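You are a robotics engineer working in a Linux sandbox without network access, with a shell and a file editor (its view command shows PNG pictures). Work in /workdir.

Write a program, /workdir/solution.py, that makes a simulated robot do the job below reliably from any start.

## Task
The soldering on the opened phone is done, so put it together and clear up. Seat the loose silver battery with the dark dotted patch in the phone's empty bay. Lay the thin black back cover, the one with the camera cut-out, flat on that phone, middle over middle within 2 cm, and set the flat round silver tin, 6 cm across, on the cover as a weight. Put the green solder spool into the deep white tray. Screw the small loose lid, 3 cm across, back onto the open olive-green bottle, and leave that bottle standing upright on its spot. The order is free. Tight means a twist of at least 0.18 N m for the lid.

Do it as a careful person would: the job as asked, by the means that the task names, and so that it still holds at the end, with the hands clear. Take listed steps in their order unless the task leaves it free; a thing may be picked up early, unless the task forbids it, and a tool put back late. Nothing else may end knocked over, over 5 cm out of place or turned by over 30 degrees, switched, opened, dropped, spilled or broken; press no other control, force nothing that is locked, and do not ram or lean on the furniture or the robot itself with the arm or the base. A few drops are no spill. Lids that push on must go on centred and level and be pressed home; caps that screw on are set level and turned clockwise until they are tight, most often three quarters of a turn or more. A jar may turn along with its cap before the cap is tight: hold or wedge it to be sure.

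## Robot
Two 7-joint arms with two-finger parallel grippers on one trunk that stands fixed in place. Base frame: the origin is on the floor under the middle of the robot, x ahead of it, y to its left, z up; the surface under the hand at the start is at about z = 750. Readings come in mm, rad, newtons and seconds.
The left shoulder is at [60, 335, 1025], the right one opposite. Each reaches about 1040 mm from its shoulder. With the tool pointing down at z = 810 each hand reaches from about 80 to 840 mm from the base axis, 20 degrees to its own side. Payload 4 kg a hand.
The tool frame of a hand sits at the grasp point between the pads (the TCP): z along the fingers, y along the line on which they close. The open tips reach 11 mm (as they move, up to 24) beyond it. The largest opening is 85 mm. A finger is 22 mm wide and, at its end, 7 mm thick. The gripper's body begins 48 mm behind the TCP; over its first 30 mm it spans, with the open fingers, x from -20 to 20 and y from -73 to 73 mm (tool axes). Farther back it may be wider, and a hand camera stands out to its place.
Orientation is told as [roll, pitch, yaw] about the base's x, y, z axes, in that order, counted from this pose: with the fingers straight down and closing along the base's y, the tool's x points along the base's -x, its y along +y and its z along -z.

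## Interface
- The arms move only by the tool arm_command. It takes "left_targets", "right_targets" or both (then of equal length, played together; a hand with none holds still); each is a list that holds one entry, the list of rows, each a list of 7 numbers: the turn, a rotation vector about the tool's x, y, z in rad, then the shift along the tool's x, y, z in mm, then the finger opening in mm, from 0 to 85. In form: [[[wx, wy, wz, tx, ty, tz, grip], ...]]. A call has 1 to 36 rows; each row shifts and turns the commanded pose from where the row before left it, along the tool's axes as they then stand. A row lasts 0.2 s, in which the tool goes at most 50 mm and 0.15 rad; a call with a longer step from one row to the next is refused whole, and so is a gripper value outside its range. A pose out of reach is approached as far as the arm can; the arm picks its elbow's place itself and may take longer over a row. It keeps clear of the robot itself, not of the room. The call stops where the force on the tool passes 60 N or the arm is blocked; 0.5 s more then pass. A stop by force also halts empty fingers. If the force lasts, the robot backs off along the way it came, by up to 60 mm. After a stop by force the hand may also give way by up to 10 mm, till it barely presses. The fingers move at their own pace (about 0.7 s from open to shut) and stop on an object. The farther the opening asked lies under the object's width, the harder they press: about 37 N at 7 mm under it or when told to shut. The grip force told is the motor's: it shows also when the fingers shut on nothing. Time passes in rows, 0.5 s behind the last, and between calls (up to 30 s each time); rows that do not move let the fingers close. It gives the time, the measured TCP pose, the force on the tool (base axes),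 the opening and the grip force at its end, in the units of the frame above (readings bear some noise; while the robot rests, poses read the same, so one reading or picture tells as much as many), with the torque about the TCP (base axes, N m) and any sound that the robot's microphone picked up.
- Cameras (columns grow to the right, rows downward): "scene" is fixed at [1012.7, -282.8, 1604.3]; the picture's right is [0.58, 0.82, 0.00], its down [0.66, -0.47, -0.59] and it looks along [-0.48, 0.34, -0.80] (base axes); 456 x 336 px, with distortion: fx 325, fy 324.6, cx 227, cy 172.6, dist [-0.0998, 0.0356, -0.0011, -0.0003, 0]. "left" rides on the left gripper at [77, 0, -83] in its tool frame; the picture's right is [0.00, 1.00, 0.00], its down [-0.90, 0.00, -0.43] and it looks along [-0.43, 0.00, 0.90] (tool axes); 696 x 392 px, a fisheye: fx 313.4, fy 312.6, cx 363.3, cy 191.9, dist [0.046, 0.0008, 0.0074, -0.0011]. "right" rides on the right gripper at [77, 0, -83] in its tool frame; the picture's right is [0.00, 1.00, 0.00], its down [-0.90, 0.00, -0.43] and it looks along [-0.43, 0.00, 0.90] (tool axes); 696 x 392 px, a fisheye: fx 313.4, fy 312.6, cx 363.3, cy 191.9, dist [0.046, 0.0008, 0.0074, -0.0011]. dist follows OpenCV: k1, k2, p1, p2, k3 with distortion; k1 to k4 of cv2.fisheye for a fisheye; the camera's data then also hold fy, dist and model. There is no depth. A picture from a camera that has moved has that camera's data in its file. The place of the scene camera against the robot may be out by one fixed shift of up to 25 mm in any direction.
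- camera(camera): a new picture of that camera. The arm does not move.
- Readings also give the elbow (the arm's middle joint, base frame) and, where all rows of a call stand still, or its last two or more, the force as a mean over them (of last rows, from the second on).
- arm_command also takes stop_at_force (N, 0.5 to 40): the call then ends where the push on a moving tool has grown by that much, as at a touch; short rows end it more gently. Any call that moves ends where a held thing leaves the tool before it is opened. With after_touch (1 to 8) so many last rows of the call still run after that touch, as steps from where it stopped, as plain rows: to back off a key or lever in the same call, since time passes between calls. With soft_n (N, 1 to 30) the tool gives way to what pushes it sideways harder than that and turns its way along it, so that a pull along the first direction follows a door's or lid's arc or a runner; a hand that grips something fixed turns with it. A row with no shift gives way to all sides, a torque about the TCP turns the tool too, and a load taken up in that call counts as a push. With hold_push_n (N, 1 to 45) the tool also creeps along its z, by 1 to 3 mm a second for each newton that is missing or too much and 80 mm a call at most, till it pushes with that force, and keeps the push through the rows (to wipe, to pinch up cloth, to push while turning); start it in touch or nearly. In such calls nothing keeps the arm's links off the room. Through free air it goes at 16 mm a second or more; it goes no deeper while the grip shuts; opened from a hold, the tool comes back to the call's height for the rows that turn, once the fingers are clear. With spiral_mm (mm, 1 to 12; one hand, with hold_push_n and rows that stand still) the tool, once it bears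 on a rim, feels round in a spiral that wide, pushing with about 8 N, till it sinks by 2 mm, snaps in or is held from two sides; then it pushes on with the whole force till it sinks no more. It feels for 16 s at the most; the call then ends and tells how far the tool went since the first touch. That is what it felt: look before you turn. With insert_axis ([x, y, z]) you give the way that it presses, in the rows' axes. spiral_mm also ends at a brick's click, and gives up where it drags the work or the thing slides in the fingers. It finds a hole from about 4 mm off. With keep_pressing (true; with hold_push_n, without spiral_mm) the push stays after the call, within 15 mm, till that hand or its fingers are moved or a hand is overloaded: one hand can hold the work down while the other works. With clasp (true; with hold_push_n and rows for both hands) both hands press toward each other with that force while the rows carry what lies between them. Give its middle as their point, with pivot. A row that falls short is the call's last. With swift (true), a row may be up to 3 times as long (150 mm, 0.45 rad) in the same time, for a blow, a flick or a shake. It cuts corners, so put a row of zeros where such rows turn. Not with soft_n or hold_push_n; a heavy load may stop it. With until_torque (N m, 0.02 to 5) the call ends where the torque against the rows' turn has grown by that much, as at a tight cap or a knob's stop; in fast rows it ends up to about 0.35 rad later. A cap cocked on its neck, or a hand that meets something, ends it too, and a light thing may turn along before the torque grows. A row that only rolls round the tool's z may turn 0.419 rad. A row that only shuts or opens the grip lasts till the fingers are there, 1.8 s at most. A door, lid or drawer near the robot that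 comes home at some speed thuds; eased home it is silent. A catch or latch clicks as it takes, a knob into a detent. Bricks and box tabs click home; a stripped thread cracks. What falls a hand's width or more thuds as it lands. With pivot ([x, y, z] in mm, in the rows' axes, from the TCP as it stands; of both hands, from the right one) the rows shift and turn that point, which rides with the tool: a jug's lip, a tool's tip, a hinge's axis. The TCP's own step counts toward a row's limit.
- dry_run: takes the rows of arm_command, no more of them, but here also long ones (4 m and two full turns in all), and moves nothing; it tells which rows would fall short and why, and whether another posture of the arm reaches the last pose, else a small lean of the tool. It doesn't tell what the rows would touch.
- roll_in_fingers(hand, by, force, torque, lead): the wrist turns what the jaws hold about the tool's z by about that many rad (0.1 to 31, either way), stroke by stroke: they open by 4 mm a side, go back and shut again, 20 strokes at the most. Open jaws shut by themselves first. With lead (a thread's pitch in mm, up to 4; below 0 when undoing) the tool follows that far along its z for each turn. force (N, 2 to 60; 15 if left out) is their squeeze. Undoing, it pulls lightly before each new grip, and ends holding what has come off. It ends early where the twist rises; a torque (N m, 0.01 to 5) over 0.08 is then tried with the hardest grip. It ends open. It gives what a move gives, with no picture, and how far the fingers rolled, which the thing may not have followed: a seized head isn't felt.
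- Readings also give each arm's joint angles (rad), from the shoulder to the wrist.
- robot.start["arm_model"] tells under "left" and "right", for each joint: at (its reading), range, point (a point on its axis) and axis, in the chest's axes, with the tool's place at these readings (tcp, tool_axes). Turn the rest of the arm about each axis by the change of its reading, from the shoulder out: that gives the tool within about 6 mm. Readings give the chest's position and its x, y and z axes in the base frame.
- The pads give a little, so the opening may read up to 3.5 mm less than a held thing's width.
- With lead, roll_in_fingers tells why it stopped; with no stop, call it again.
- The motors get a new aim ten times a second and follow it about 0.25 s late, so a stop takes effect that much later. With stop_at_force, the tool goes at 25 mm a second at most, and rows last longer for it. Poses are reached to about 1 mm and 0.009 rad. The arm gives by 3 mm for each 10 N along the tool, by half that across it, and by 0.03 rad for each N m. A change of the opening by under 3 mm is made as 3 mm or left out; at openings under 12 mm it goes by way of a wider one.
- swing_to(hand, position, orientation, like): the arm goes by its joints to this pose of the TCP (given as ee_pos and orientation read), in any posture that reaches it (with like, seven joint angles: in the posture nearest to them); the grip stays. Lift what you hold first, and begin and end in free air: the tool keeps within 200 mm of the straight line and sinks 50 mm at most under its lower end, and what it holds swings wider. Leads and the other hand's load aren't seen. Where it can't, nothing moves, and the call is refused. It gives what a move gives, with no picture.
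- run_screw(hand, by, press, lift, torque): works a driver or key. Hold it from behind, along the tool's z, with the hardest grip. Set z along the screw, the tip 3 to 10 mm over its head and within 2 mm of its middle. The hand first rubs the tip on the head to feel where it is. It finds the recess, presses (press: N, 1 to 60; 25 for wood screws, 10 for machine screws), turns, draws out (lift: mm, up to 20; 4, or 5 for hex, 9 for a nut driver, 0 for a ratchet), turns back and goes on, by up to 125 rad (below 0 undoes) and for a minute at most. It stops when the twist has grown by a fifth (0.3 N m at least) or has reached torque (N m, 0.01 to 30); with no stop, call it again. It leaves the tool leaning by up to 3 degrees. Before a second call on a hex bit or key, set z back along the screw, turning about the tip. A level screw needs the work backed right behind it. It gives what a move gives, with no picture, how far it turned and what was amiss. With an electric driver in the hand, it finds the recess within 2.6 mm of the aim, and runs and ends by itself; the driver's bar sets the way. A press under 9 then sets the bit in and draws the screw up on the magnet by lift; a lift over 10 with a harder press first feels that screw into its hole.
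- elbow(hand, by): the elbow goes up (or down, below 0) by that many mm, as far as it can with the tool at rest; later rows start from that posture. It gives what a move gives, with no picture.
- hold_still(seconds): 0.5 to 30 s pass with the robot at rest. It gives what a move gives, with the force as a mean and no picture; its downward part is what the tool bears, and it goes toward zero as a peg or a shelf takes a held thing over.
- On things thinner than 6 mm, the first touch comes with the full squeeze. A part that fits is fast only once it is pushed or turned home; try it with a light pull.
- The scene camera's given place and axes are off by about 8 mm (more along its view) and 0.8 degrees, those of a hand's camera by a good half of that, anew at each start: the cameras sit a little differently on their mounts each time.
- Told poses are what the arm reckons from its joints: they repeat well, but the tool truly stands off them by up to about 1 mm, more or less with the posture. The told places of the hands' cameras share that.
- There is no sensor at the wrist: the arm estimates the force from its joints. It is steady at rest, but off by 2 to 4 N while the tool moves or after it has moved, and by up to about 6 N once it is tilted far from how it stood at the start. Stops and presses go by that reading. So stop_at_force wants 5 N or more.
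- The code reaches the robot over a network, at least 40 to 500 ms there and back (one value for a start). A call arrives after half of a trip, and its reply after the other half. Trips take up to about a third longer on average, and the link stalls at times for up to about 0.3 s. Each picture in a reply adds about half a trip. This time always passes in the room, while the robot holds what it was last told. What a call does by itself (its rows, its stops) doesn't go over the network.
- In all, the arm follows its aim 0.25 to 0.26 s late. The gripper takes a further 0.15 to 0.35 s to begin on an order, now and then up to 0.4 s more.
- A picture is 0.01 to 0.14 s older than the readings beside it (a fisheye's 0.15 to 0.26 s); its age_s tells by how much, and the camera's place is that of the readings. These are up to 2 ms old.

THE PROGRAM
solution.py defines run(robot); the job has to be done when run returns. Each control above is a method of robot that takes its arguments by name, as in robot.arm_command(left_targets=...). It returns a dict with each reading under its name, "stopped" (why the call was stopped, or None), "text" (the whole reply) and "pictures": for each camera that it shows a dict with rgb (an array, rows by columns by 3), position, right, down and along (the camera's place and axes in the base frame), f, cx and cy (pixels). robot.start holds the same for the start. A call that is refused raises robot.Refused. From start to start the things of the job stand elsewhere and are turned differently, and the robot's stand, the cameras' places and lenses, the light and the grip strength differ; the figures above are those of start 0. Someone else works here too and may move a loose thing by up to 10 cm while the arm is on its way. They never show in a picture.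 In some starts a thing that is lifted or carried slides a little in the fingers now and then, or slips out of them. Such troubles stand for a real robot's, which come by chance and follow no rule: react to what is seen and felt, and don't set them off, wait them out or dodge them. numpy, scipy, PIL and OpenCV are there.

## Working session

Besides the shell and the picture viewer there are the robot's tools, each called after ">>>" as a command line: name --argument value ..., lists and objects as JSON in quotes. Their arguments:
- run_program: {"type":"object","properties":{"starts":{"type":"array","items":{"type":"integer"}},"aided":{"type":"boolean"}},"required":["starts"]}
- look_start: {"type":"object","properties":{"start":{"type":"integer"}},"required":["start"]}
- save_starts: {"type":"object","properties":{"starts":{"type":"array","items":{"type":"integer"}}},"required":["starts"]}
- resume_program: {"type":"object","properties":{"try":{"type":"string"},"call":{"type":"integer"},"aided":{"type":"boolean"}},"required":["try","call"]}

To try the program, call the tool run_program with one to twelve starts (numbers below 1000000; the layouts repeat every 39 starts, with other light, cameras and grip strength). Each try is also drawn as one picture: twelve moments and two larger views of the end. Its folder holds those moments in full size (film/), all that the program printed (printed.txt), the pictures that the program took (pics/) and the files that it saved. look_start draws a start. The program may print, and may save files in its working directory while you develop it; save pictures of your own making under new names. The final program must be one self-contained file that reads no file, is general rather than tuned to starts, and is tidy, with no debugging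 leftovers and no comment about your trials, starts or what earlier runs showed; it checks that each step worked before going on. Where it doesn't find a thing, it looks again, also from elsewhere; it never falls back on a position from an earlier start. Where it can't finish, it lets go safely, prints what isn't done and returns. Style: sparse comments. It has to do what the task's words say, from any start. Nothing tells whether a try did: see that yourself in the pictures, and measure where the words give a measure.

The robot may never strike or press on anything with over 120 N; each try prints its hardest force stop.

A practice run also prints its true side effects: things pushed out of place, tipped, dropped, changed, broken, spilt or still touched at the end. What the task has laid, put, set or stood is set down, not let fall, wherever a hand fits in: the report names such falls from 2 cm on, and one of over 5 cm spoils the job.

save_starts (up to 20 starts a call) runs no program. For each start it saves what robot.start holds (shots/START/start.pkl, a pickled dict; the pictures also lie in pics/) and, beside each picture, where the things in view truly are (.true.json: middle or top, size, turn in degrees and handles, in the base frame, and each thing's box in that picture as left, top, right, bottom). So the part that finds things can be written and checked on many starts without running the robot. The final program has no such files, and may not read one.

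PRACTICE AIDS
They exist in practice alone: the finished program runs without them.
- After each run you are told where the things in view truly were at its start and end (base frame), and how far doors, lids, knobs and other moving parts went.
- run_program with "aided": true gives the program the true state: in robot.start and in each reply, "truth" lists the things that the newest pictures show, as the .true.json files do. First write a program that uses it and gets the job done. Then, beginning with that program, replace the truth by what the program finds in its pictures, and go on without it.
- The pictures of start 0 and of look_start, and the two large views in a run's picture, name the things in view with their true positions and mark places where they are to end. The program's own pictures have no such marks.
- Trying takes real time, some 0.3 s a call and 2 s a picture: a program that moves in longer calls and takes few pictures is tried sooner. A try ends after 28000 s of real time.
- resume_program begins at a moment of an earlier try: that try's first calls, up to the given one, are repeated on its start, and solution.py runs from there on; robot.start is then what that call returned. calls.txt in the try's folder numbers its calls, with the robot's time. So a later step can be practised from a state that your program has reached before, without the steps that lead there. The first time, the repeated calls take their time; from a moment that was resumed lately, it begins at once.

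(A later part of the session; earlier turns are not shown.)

```bash
cd /workdir && cat src/e_job.py
```

```text
# Finger openings in mm; spare: the tips' height over the table; lean: the least tilt, in degrees.
Grasp = collections.namedtuple("Grasp", "width wide shut spare lean")
Hold = collections.namedtuple("Hold", "shape origin heading tilt depth")
GRASPS = {"battery": Grasp(65, 75, 56, -0.4, 0), "cover": Grasp(74, 84, 70, 0.2, 0), "lid": Grasp(31.5, 48, 0, 2, 0),
          "tin": Grasp(60, 78, 45, 1.5, 20), "spool": Grasp(50, 68, 35, 3, 20), "bottle": Grasp(51.5, 85, 30, 20, 50)}
# The point looked at, heading, tilt and distance.
SURVEY = [((510, 220), -140, 15, 290), ((450, -10), -45, 3, 280), ((760, -120), -35, 32, 330),
          ((850, 80), -15, 42, 330), ((790, 280), 0, 30, 330), ((540, 140), 65, 22, 290)]
HIGH = TABLE + 145
CARRY = TABLE + 44
BAY = 18.7


def viewpoint(xy, heading, tilt, distance):
    axes = frame(heading, tilt)
    return at(xy, TABLE) - axes @ (np.array([-0.33, 0, 0.944]) * distance + CAMERA)


def overreach(point, heading, tilt):
    """How awkward a pose is for the left arm; over 100 it is at or past the arm's limits."""
    stretch = np.linalg.norm(point - frame(heading, tilt)[:, 2] * WRIST - SHOULDER["left"])
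    spin = np.degrees(abs(wrap(heading - bearing(point))))
    return 5 * max(stretch - 700, 310 - stretch, 0) + 10 * max(spin - 152, 0)


def hand_balls(point, heading, tilt, gap):
    """Centres and radii of balls that wrap the hand."""
    balls = [(0, 0, -85, 42), (0, 0, -135, 45), (*CAMERA, 22)]
    for side in (-1, 1):
        balls += [(0, side * (gap / 2 + 3), 6, 12), (0, side * (gap / 2 + 8), -22, 17), (0, side * 50, -58, 24)]
    balls = np.array(balls)
    return point + balls[:, :3] @ frame(heading, tilt).T, balls[:, 3]


class Job:
    def __init__(self, robot):
        self.robot = robot
        readings = dict(robot.start)
        self.left, self.right = Arm(robot, "left", readings), Arm(robot, "right", readings)
        self.mount, self.white = np.zeros(6), np.ones(3)
        self.shots, self.overview, self.known = [], [], {}
        self.hold = self.rim = self.home = None
        self.bottle, self.blocked = BOTTLE, []

    # Looking

    def snap(self, keep=False):
        shot = self.robot.camera(camera="left")["pictures"]["left"], self.left.gap
        if keep:
            self.shots.append(shot)
        return View(*shot, self.mount, self.white)

    def recalibrate(self):
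        self.mount = calibrate([View(*shot) for shot in self.shots])
        return [View(*shot, self.mount, self.white) for shot in self.shots]

    def survey(self, offset=0.0):
        views = []
        for xy, heading, tilt, distance in SURVEY:
            heading, tilt = rad(heading + offset), rad(tilt)
            self.fly(viewpoint(xy, heading, tilt, distance), heading, tilt, 85)
            views.append(self.snap(keep=not self.overview))
        return views

    def prepare(self):
        self.right.go(self.right.pos + [0, 60, 20], grip=30)
        self.park_right()
        xy, heading, tilt, distance = SURVEY[0]
        self.left.swing(viewpoint(xy, rad(heading), rad(tilt), distance) + 60 * UP, rad(heading), rad(tilt))
        table = [view.sample(grid((860, 120), (90, 200), 5, TABLE)) for view in self.survey()]
        self.white = np.median(np.concatenate([colours[seen] for colours, seen in table]), axis=0)
        self.overview = self.recalibrate()
        for shape in (BOTTLE, TRAY, SPOOL, PHONE, BATTERY, COVER, TIN, LID):
            self.spot(shape, self.overview)

    def spot(self, shape, views, *area, rises=(0,)):
        """Note and give the thing's pose if these views show it clearly."""
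        for rise in rises:
            find = locate(shape, views, *area, z=shape.top + rise)[0]
            if find.score >= shape.enough:
                self.known[shape.name] = find
                return find
        return None

    def look_round(self, xy):
        views = []
        for side in (-0.5, 0.5):
            heading = bearing(xy) + side
            tilt = min(rad(np.arange(5, 65, 5)),
                       key=lambda t: overreach(viewpoint(xy, heading, t, 300), heading, t) + 20 * abs(t - 0.35))
            self.fly(viewpoint(xy, heading, tilt, 300), heading, tilt, 85)
            views.append(self.snap())
        return views

    def where(self, shape):
        """The thing's last known pose; if there is none, it is looked for anew."""
        return self.known.get(shape.name) or self.search(shape)

    def search(self, shape, near=None):
        self.known.pop(shape.name, None)
        rises = (0, -10, 6) if shape is COVER else (0, 6, 13)
        find = near is not None and self.spot(shape, self.look_round(near), near, (170, 170), rises=rises)
        for offset in (20, -20):
            find = find or self.spot(shape, self.survey(offset), rises=rises)
        if not find:
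            raise Trouble(f"the {shape.name} was not found")
        return find

    def confirm(self, shape, view, xy, z, half=14):
        """The thing's pose if the view shows it close to `xy` with its top at `z`."""
        return self.spot(shape, [view], xy, (half, half), rises=(z - shape.top,))

    def visit(self, shape, pose_for, gap, keep=False):
        """Bring the open hand over the thing, following it if it has been moved."""
        thing = self.where(shape)
        for _ in range(4):
            point, heading, tilt = pose_for(thing)
            self.fly(point - 70 * frame(heading, tilt)[:, 2], heading, tilt, gap)
            seen = self.confirm(shape, self.snap(keep), thing.xy, thing.z)
            if seen and abs(wrap(seen.yaw - thing.yaw)) < 0.2:
                return seen, wrap(heading + seen.yaw - thing.yaw), tilt
            thing = seen or self.search(shape, thing.xy)
        raise Trouble(f"the {shape.name} could not be made out from close by")

    # Choosing poses and ways

    def posts(self, but):
        """Upright cylinders (x, y, radius, top) that the hand has to keep off."""
        posts = [(0, 0, 0, 0)]
        if "bottle" in self.known and but.name != "bottle":
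            posts += [(*self.known["bottle"].xy, 26, TABLE + 66), (*self.known["bottle"].xy, 16, TABLE + 88)]
        if "tray" in self.known:
            tray = self.known["tray"]
            posts += [(*xy, 3, tray.z) for xy in spread(TRAY.edges[::3], tray.xy, tray.yaw)]
        return np.array(posts)

    def strain(self, shape, point, heading, tilt, bottom=np.inf):
        """The cost of a pose: reach, and nearness of the hand and of a load with its underside at `bottom`."""
        posts = self.posts(shape)
        centres, radii = hand_balls(point, heading, tilt, GRASPS[shape.name].wide)
        level = np.maximum(np.linalg.norm(centres[:, None, :2] - posts[:, :2], axis=2) - posts[:, 2], 0)
        room = (np.hypot(level, np.maximum(centres[:, 2:] - posts[:, 3], 0)) - radii[:, None]).min()
        for x, y, radius, _ in posts[posts[:, 3] > bottom - 5]:
            room = min(room, apart(point, (x, y)) - radius - shape.radius - 8)
        return overreach(point, heading, tilt) + 8 * max(14 - room, 0)

    def clutter(self, shape, xy, headings):
        """For each heading, how unlike the free ground the places of the fingers look."""
        wide = GRASPS[shape.name].wide
        around = band(wide / 2 + 2, wide / 2 + 24)
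        points = raised(around + xy, TABLE + 4)
        odd = np.ones(len(points))
        for view in sorted(self.overview, key=lambda v: -merit(v, points[0]) * v.shows(at(xy, TABLE), wide))[:2]:
            colours, seen = view.sample(points[None])
            change = np.sqrt(colours[0]) - np.median(np.sqrt(colours[0]), axis=0)
            odd = np.minimum(odd, np.where(seen[0], 0.5 * abs(change.mean(axis=1)) + 2 * np.ptp(change, axis=1), 1))
        weights = np.sin(np.arctan2(around[:, 1], around[:, 0]) - np.array(headings)[:, None]) ** 10
        return 300 * (weights @ odd) / weights.sum(axis=1)

    def free_heading(self, shape, point, tilt, picking=False):
        """Cost and heading of the best way to face a round thing."""
        headings = bearing(point) + rad(np.arange(-130, 131, 10))
        costs = np.array([self.strain(shape, point, h, tilt) + 12 * abs(h - bearing(point)) for h in headings])
        if picking:
            costs += self.clutter(shape, point[:2], headings)
            for xy, heading in self.blocked:
                costs += 80 * (apart(xy, point) < 20) * np.cos(headings - heading) ** 8
        return costs.min(), headings[costs.argmin()]

    def grasp_pose(self, shape, thing, goal, yaw=None):
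        """The pose for taking the thing that also allows setting it down at `goal`, turned to `yaw`."""
        grasp, options = GRASPS[shape.name], []
        for tilt in rad(np.arange(grasp.lean, 71, 4)):
            rise = grasp.spare + tip_depth(grasp.width, tilt)
            here, there = at(thing.xy, thing.z - shape.height + rise), goal + rise * UP
            if shape.period:
                for heading, lean in itertools.product((thing.yaw, thing.yaw + np.pi), (tilt, -tilt)):
                    end = heading + yaw - thing.yaw
                    cost = self.strain(shape, here, heading, lean) + self.strain(shape, there, end, lean)
                    turn = abs(wrap(heading - bearing(here)) - wrap(end - bearing(there)))
                    options.append((cost + 3 * turn + 300 * tilt, here, heading, lean))
            else:
                cost, heading = self.free_heading(shape, here, tilt, picking=True)
                options.append((cost + self.free_heading(shape, there, tilt)[0] + 100 * tilt, here, heading, tilt))
        return min(options, key=lambda option: option[0])[1:]

    def route(self, goal, heading, bottom):
        """Points to carry the load through: straight, round the bottle or over it."""
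        arm, shape = self.left, self.hold.shape
        routes = [[goal], [at(arm.pos, goal[2] + 60), goal + 60 * UP, goal]]
        if "bottle" in self.known:
            for radius, angle in itertools.product((110, 150), rad(np.arange(0, 360, 30))):
                via = self.known["bottle"].xy + radius * unit(angle)
                if via[0] < max(arm.pos[0], goal[0]):
                    routes.append([at(via, goal[2]), goal])

        def cost(points):
            worst = max(self.strain(shape, point, *angles, bottom + point[2] - goal[2])
                        for point, *angles in arm.poses(points, heading, None, 20))
            return worst + 0.3 * np.linalg.norm(np.diff([arm.pos, *points], axis=0), axis=1).sum()

        return min(routes, key=cost)

    # Moving

    def park_right(self):
        self.right.swing([730, -190, 1240], rad(12), rad(62))

    def fly(self, point, heading, tilt, gap):
        """Take the empty left hand to a pose, above everything on the table."""
        arm = self.left
        if apart(arm.pos, point) > 30 or abs(wrap(heading - arm.heading)) + abs(tilt - arm.tilt) > 0.3:
            if arm.pos[2] < HIGH - 10:
                arm.go(at(arm.pos, HIGH))
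            above = at(point, max(point[2], HIGH))
            try:
                arm.go(above, heading=heading, tilt=tilt, grip=gap)
            except Trouble:
                arm.swing(above + 40 * UP, heading, tilt)
        arm.go(point, heading=heading, tilt=tilt, grip=gap, settle=True)

    def holding(self):
        return self.hold is not None and abs(self.left.gap - GRASPS[self.hold.shape.name].width) < 3.5

    def check_hold(self):
        if not self.holding():
            raise Trouble(f"the {self.hold.shape.name} is not in the fingers")

    def pick(self, shape, goal, yaw=None):
        arm, grasp = self.left, GRASPS[shape.name]
        thing, heading, tilt = self.visit(shape, lambda t: self.grasp_pose(shape, t, goal, yaw), grasp.wide)
        ground = thing.z - shape.height
        if grasp.spare > 10:
            point = at(thing.xy, ground + grasp.spare + tip_depth(grasp.width, tilt))
            arm.go(point, heading=heading, tilt=tilt, step=5, stop_at_force=8)
        else:
            depth = tip_depth(arm.gap, tilt)
            arm.go(at(thing.xy, thing.z + depth + 8), heading=heading, tilt=tilt, step=20)
            felt = arm.touch(thing.xy, ground + depth, heading, tilt) - depth
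            if felt > ground + max(3.2, shape.height / 2):
                self.blocked.append((thing.xy, heading))
                raise Trouble(f"something is in the way beside the {shape.name}")
            felt = max(felt, ground - 2.5)
            arm.go(at(thing.xy, felt + grasp.spare + tip_depth(grasp.width, tilt)))
        arm.set_grip(grasp.shut)
        self.hold = Hold(shape, thing, heading, tilt, arm.pos[2] - thing.z)
        self.check_hold()

    def level_for(self, bottom):
        """The TCP's height with the load's underside at `bottom`."""
        return bottom + self.hold.shape.height + self.hold.depth

    def carry(self, xy, heading, bottom=CARRY):
        arm, level = self.left, self.level_for(bottom)
        arm.go(at(arm.pos, level), step=15)
        self.check_hold()
        arm.go(*self.route(at(xy, level), heading, bottom), heading=heading, tilt=self.hold.tilt, step=30, settle=True)
        self.check_hold()

    def in_hand(self, view):
        """The load's pose as the view shows it; its pixels are then hidden."""
        arm, shape = self.left, self.hold.shape
        finds = locate(shape, [view], arm.pos, (12, 12), arm.pos[2] - self.hold.depth, 4)
        if finds[0].score < 0.5:
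            raise Trouble(f"the {shape.name} does not sit well in the fingers")
        ahead = unit(arm.heading)
        load = finds[0]._replace(xy=arm.pos[:2] + ahead * (ahead @ (finds[0].xy - arm.pos[:2])))
        outline = spread(shape.edges[:, :2] + 2 * unit(shape.edges[:, 2]).T, load.xy, load.yaw)
        view.hide(np.vstack([raised(outline, load.z - drop) for drop in (0, shape.height)]))
        return load

    def aim(self, load, xy, yaw=None):
        """The TCP's place and heading that bring the load to `xy` and `yaw`."""
        turn = 0.0 if yaw is None else wrap(yaw - load.yaw)
        return spread((self.left.pos[:2] - load.xy)[None], xy, turn)[0], self.left.heading + turn

    def set_down(self, xy, heading, ground):
        """Lower the load till it rests, open and draw back; gives the height of the tips at the touch."""
        arm, (shape, _, _, tilt, _) = self.left, self.hold
        grasp = GRASPS[shape.name]
        arm.go(at(xy, min(arm.pos[2], self.level_for(ground + 30))), heading=heading, tilt=tilt, step=20)
        level = arm.touch(xy, self.level_for(ground), heading, tilt)
        self.check_hold()
        self.known[shape.name] = Find(np.array(xy[:2]), self.hold.origin.yaw + heading - self.hold.heading,
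                                      level - self.hold.depth, 1.0)
        self.hold = None
        arm.set_grip(min(grasp.width + 8, grasp.wide))
        self.draw_back(grasp.wide)
        return level - tip_depth(grasp.width, tilt)

    def draw_back(self, gap):
        arm = self.left
        arm.go(arm.pos + 14 * UP, arm.pos - 70 * arm.axes[:, 2], step=20)
        arm.go(arm.pos, grip=gap, settle=True)

    def let_go(self):
        """After trouble: put the load back, free both hands and find what was lost."""
        arm, hold = self.left, self.hold
        self.release_bottle()
        if self.holding():
            try:
                self.carry(hold.origin.xy, hold.heading)
                self.set_down(hold.origin.xy, hold.heading, hold.origin.z - hold.shape.height)
                return
            except Trouble:
                if self.holding():
                    arm.touch(arm.pos, self.level_for(TABLE + 2))
        self.hold = None
        arm.set_grip(min(85, max(arm.gap + 10, GRASPS[hold.shape.name].wide if hold else 0)))
        if arm.pos[2] < HIGH:
            self.draw_back(85)
        if hold:
            self.search(hold.shape, arm.pos[:2])

    # The steps

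    def stow_spool(self):
        arm, tray = self.left, self.where(TRAY)
        self.pick(SPOOL, at(tray.xy, TABLE + 3))
        for _ in range(3):
            heading = self.free_heading(SPOOL, at(tray.xy, self.level_for(TABLE + 3)), self.hold.tilt)[1]
            self.carry(tray.xy - 70 * unit(heading), heading)
            view = self.snap()
            view.hide(raised(ring(29)[:, :2] + arm.pos[:2], arm.pos[2] - self.hold.depth))
            seen = self.spot(TRAY, [view], tray.xy, (120, 120))
            if not seen:
                self.known.pop("tray")
                raise Trouble("the tray is not where it was")
            tray, moved = seen, apart(seen.xy, tray.xy)
            if moved < 15:
                break
        self.carry(tray.xy, heading)
        self.set_down(tray.xy, heading, TABLE + 3)
        if not self.confirm(SPOOL, self.snap(), tray.xy, SPOOL.top + 1, 25):
            raise Trouble("the spool does not stand in the tray")

    def inspect_phone(self):
        def pose_for(phone):
            heading = min((phone.yaw, phone.yaw + np.pi), key=lambda h: abs(wrap(h - bearing(phone.xy))))
            return at(phone.xy, phone.z), heading, 0.0

        phone = self.visit(PHONE, pose_for, 85, keep=True)[0]
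        return self.confirm(PHONE, self.recalibrate()[-1], phone.xy, phone.z) or phone

    def lay_on_phone(self, shape, phone, along):
        """Take a flat thing and lay it on the phone, in line with it and `along` from its middle."""
        goal = phone.xy + along * unit(phone.yaw)
        self.pick(shape, at(goal, phone.z), phone.yaw)
        self.carry(goal, self.hold.heading + phone.yaw - self.hold.origin.yaw)
        view = self.snap()
        load = self.in_hand(view)
        if shape is BATTERY and rating(PHONE, [view], *fit(PHONE, [view], *phone[:3], 2.0), phone.z) < 0.35:
            raise Trouble("the phone is not where it was")
        return self.set_down(*self.aim(load, goal, phone.yaw), phone.z)

    def press_battery(self, battery, bay, yaw):
        """Press on the battery, draw it to the bay and rub it home; gives the height of its top."""
        arm, depth = self.left, tip_depth(20)
        arm.go(at(battery.xy, battery.z + depth + 14), tilt=0.0, grip=20)
        level = arm.touch(battery.xy, battery.z + depth) - 4
        star = [bay + 4 * unit(yaw + angle) * out for angle in rad([0, 90, 180, 270]) for out in (1, 0)]
        arm.send(arm.rows([at(battery.xy, level), at(bay, level)], arm.heading + wrap(yaw - battery.yaw), step=2)
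                 + [[0, 0, 0, *(arm.axes.T @ at(move, 0) / 2)] for move in np.diff([bay, *star], axis=0) for _ in "ab"])
        arm.go(at(bay, level + 20))
        top = arm.touch(bay, battery.z + depth - 2) - depth
        self.draw_back(85)
        return top

    def seat_battery(self):
        phone = self.inspect_phone()
        if self.rim is None or apart(self.where(BATTERY).xy, phone.xy) > 50:
            self.rim = min(self.lay_on_phone(BATTERY, phone, BAY), phone.z + 2)
        top = np.inf
        for _ in range(5):
            view = self.snap()
            phone = self.confirm(PHONE, view, phone.xy, phone.z) or phone
            bay = phone.xy + BAY * unit(phone.yaw)
            battery = self.confirm(BATTERY, view, bay, phone.z, 30)
            if not battery:
                self.search(BATTERY, bay)
                raise Trouble("the battery is not at the bay")
            if top < self.rim + 1 and apart(battery.xy, bay) < 2 and abs(wrap(battery.yaw - phone.yaw)) < 0.04:
                return
            top = self.press_battery(battery, bay, phone.yaw)
        raise Trouble("the battery does not sink into the bay")

    def lay_cover(self):
        phone = self.known["phone"]
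        self.lay_on_phone(COVER, phone, 0)
        cover = self.confirm(COVER, self.snap(), phone.xy, phone.z + COVER.height, 25)
        if not cover or apart(cover.xy, phone.xy) > 8 or abs(wrap(cover.yaw - phone.yaw)) > 0.15:
            raise Trouble("the cover is not squarely on the phone")

    def weigh_cover(self):
        cover = self.known["cover"]
        self.pick(TIN, at(cover.xy, cover.z))
        heading = self.free_heading(TIN, at(cover.xy, self.level_for(cover.z)), self.hold.tilt)[1]
        self.carry(cover.xy, heading)
        self.set_down(cover.xy, heading, cover.z)
        if not self.confirm(TIN, self.snap(), cover.xy, cover.z + TIN.height):
            raise Trouble("the tin is not on the cover")

    def work_spot(self):
        """The plainest patch of the table that both hands reach well."""
        views, points = self.look_round((630, 220)), grid((630, 220), (170, 140), 2, TABLE + 1)
        field, weights = edge_field(views, points, 2)
        busy = np.where(weights > 0.01, np.linalg.norm(field, axis=2) ** 2, 1).astype(np.float32)
        disc = cv2.getStructuringElement(cv2.MORPH_ELLIPSE, (45, 45)).astype(np.float32)
        cost = cv2.filter2D(busy, -1, disc / disc.sum()) + 0.0001 * np.linalg.norm(points[..., :2] - (640, 210), axis=2)
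        cost[~self.workable(points)] = np.inf
        return points[np.unravel_index(cost.argmin(), cost.shape)][:2]

    @staticmethod
    def workable(xy):
        reach = np.linalg.norm(xy[..., :2] - SHOULDER["left"][:2], axis=-1)
        return (reach > 470) & (reach < 680) & (xy[..., 1] > 140) & (xy[..., 1] < 300)

    def move_bottle(self, xy, ground, heading=None):
        self.pick(self.bottle, at(xy, ground))
        self.home = self.home or self.hold.origin
        if heading is None:
            heading = self.free_heading(self.bottle, at(xy, self.level_for(ground)), self.hold.tilt)[1]
        self.carry(xy, heading, CARRY - 4)
        self.set_down(xy, heading, ground)
        if not self.confirm(self.bottle, self.snap(), xy, self.known["bottle"].z):
            raise Trouble("the bottle does not stand where it was set")

    def over_bottle(self):
        """The bottle's top as seen from straight above."""
        def pose_for(top):
            heading = bearing(top.xy, "right") + rad(25)
            return at(top.xy - 55 * unit(heading), top.z - 20), heading, 0.0

        return self.visit(self.bottle, pose_for, 50)[0]

    def fetch_bottle(self):
        if not (self.workable(self.where(BOTTLE).xy) and self.workable(self.over_bottle().xy)):
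            self.move_bottle(self.work_spot(), TABLE + 1)

    def beside_bottle(self):
        """Where the left hand leaves room for the right one, and a heading that keeps the cameras apart."""
        xy = self.known["bottle"].xy
        return xy + 150 * unit(bearing(xy, "right") + np.pi / 2), bearing(xy, "right") + rad(25)

    def steady_bottle(self):
        xy = self.known["bottle"].xy
        heading, tilt = bearing(xy, "right"), rad(72)
        axis = frame(heading, tilt)[:, 2]
        point = at(xy, TABLE + 45) - 7 * axis
        self.right.swing(point - 100 * axis + 130 * UP, heading, tilt)
        self.right.go(point - 70 * axis, heading=heading, tilt=tilt, grip=85)
        self.right.go(point, step=15)
        self.right.set_grip(30)
        if abs(self.right.gap - GRASPS["bottle"].width) > 4:
            raise Trouble("the right hand did not get hold of the bottle")

    def release_bottle(self):
        left, right = self.left, self.right
        if right.pos[2] > HIGH + 100:
            return
        if not self.holding():
            left.set_grip(max(left.gap, 50))
        if "bottle" in self.known:
            left.go(at(left.aim, HIGH), step=15)
            left.go(at(self.beside_bottle()[0], HIGH))
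        right.set_grip(85)
        back = right.aim - 75 * right.axes[:, 2]
        right.go(back, back + 130 * UP, step=25)
        self.park_right()

    def start_lid(self):
        """With the right hand on the bottle, set the lid down onto the start of the thread."""
        arm, mouth = self.left, self.over_bottle()
        self.pick(LID, at(mouth.xy, mouth.z))
        aside, heading = self.beside_bottle()
        self.carry(aside, heading, mouth.z + 18)
        self.steady_bottle()
        arm.go(at(mouth.xy - 55 * unit(heading), arm.aim[2] + 10), step=30, settle=True)
        view = self.snap()
        load = self.in_hand(view)
        mouth = self.confirm(BOTTLE, view, mouth.xy, mouth.z)
        if not mouth:
            raise Trouble("the bottle's mouth is not where it was")
        xy, rim = self.aim(load, mouth.xy)[0], self.level_for(mouth.z)
        for shift in ((0, 0), (2, 0), (-2, 0), (0, 2), (0, -2)):
            arm.go(at(xy + shift, rim + 12), step=20)
            self.check_hold()
            if arm.touch(xy + shift, rim - 3) > rim - 3.3:
                arm.send([STILL] * 3, hold_push_n=10, spiral_mm=5)
            if arm.pos[2] < rim - 3.3:
                self.hold, self.bottle = None, CAPPED
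                self.known["bottle"] = mouth._replace(z=mouth.z + 3.5)
                return
            arm.go(arm.pos + 15 * UP, step=10)
        raise Trouble("the lid does not find the thread")

    def regrip_lid(self):
        arm, top = self.left, self.over_bottle()
        aside, heading = self.beside_bottle()
        self.fly(at(aside, HIGH), heading, 0.0, 50)
        self.steady_bottle()
        arm.go(at(top.xy, HIGH), at(top.xy, top.z + 35), step=30)
        arm.go(at(top.xy, top.z - 7 + tip_depth(32)), step=3, stop_at_force=8)

    def tighten_lid(self):
        arm = self.left
        if self.right.pos[2] > HIGH:
            self.regrip_lid()
        for _ in range(5):
            arm.call("roll_in_fingers", hand="left", by=6.0, force=20, torque=0.3, lead=3)
            if "torque asked for" in (arm.readings["stopped"] or "") and abs(arm.readings["fingers rolled"]) < 0.2:
                break
        else:
            raise Trouble("the lid does not come tight")
        self.release_bottle()

    def return_bottle(self):
        if self.home and apart(self.where(self.bottle).xy, self.home.xy) > 12:
            self.move_bottle(self.home.xy, self.home.z - BOTTLE.height)

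    def attempt(self, step):
        for _ in range(4):
            try:
                step()
                return True
            except (Trouble, self.robot.Refused) as trouble:
                print(f"{step.__name__}: {trouble}")
                with contextlib.suppress(Trouble, self.robot.Refused):
                    self.let_go()
        return False

    def chain(self, *steps):
        """Do steps that build on each other; gives what is left undone."""
        for index, (step, _) in enumerate(steps):
            if not self.attempt(step):
                return [aim for _, aim in steps[index:]]
        return []


def run(robot):
    job = Job(robot)
    if not job.attempt(job.prepare):
        print("Nothing is done: the table could not be surveyed.")
        return
    undone = job.chain((job.stow_spool, "spool into the tray"))
    undone += job.chain((job.seat_battery, "battery into its bay"), (job.lay_cover, "cover onto the phone"),
                        (job.weigh_cover, "tin onto the cover"))
    undone += job.chain((job.fetch_bottle, "bottle within reach"), (job.start_lid, "lid onto the bottle"),
                        (job.tighten_lid, "lid tight"))
    undone += job.chain((job.return_bottle, "bottle back on its spot"))
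    with contextlib.suppress(Trouble, robot.Refused):
        job.left.go(at(job.left.pos, HIGH + 30))
    print("Not done: " + "; ".join(undone) if undone else "All done.")
```

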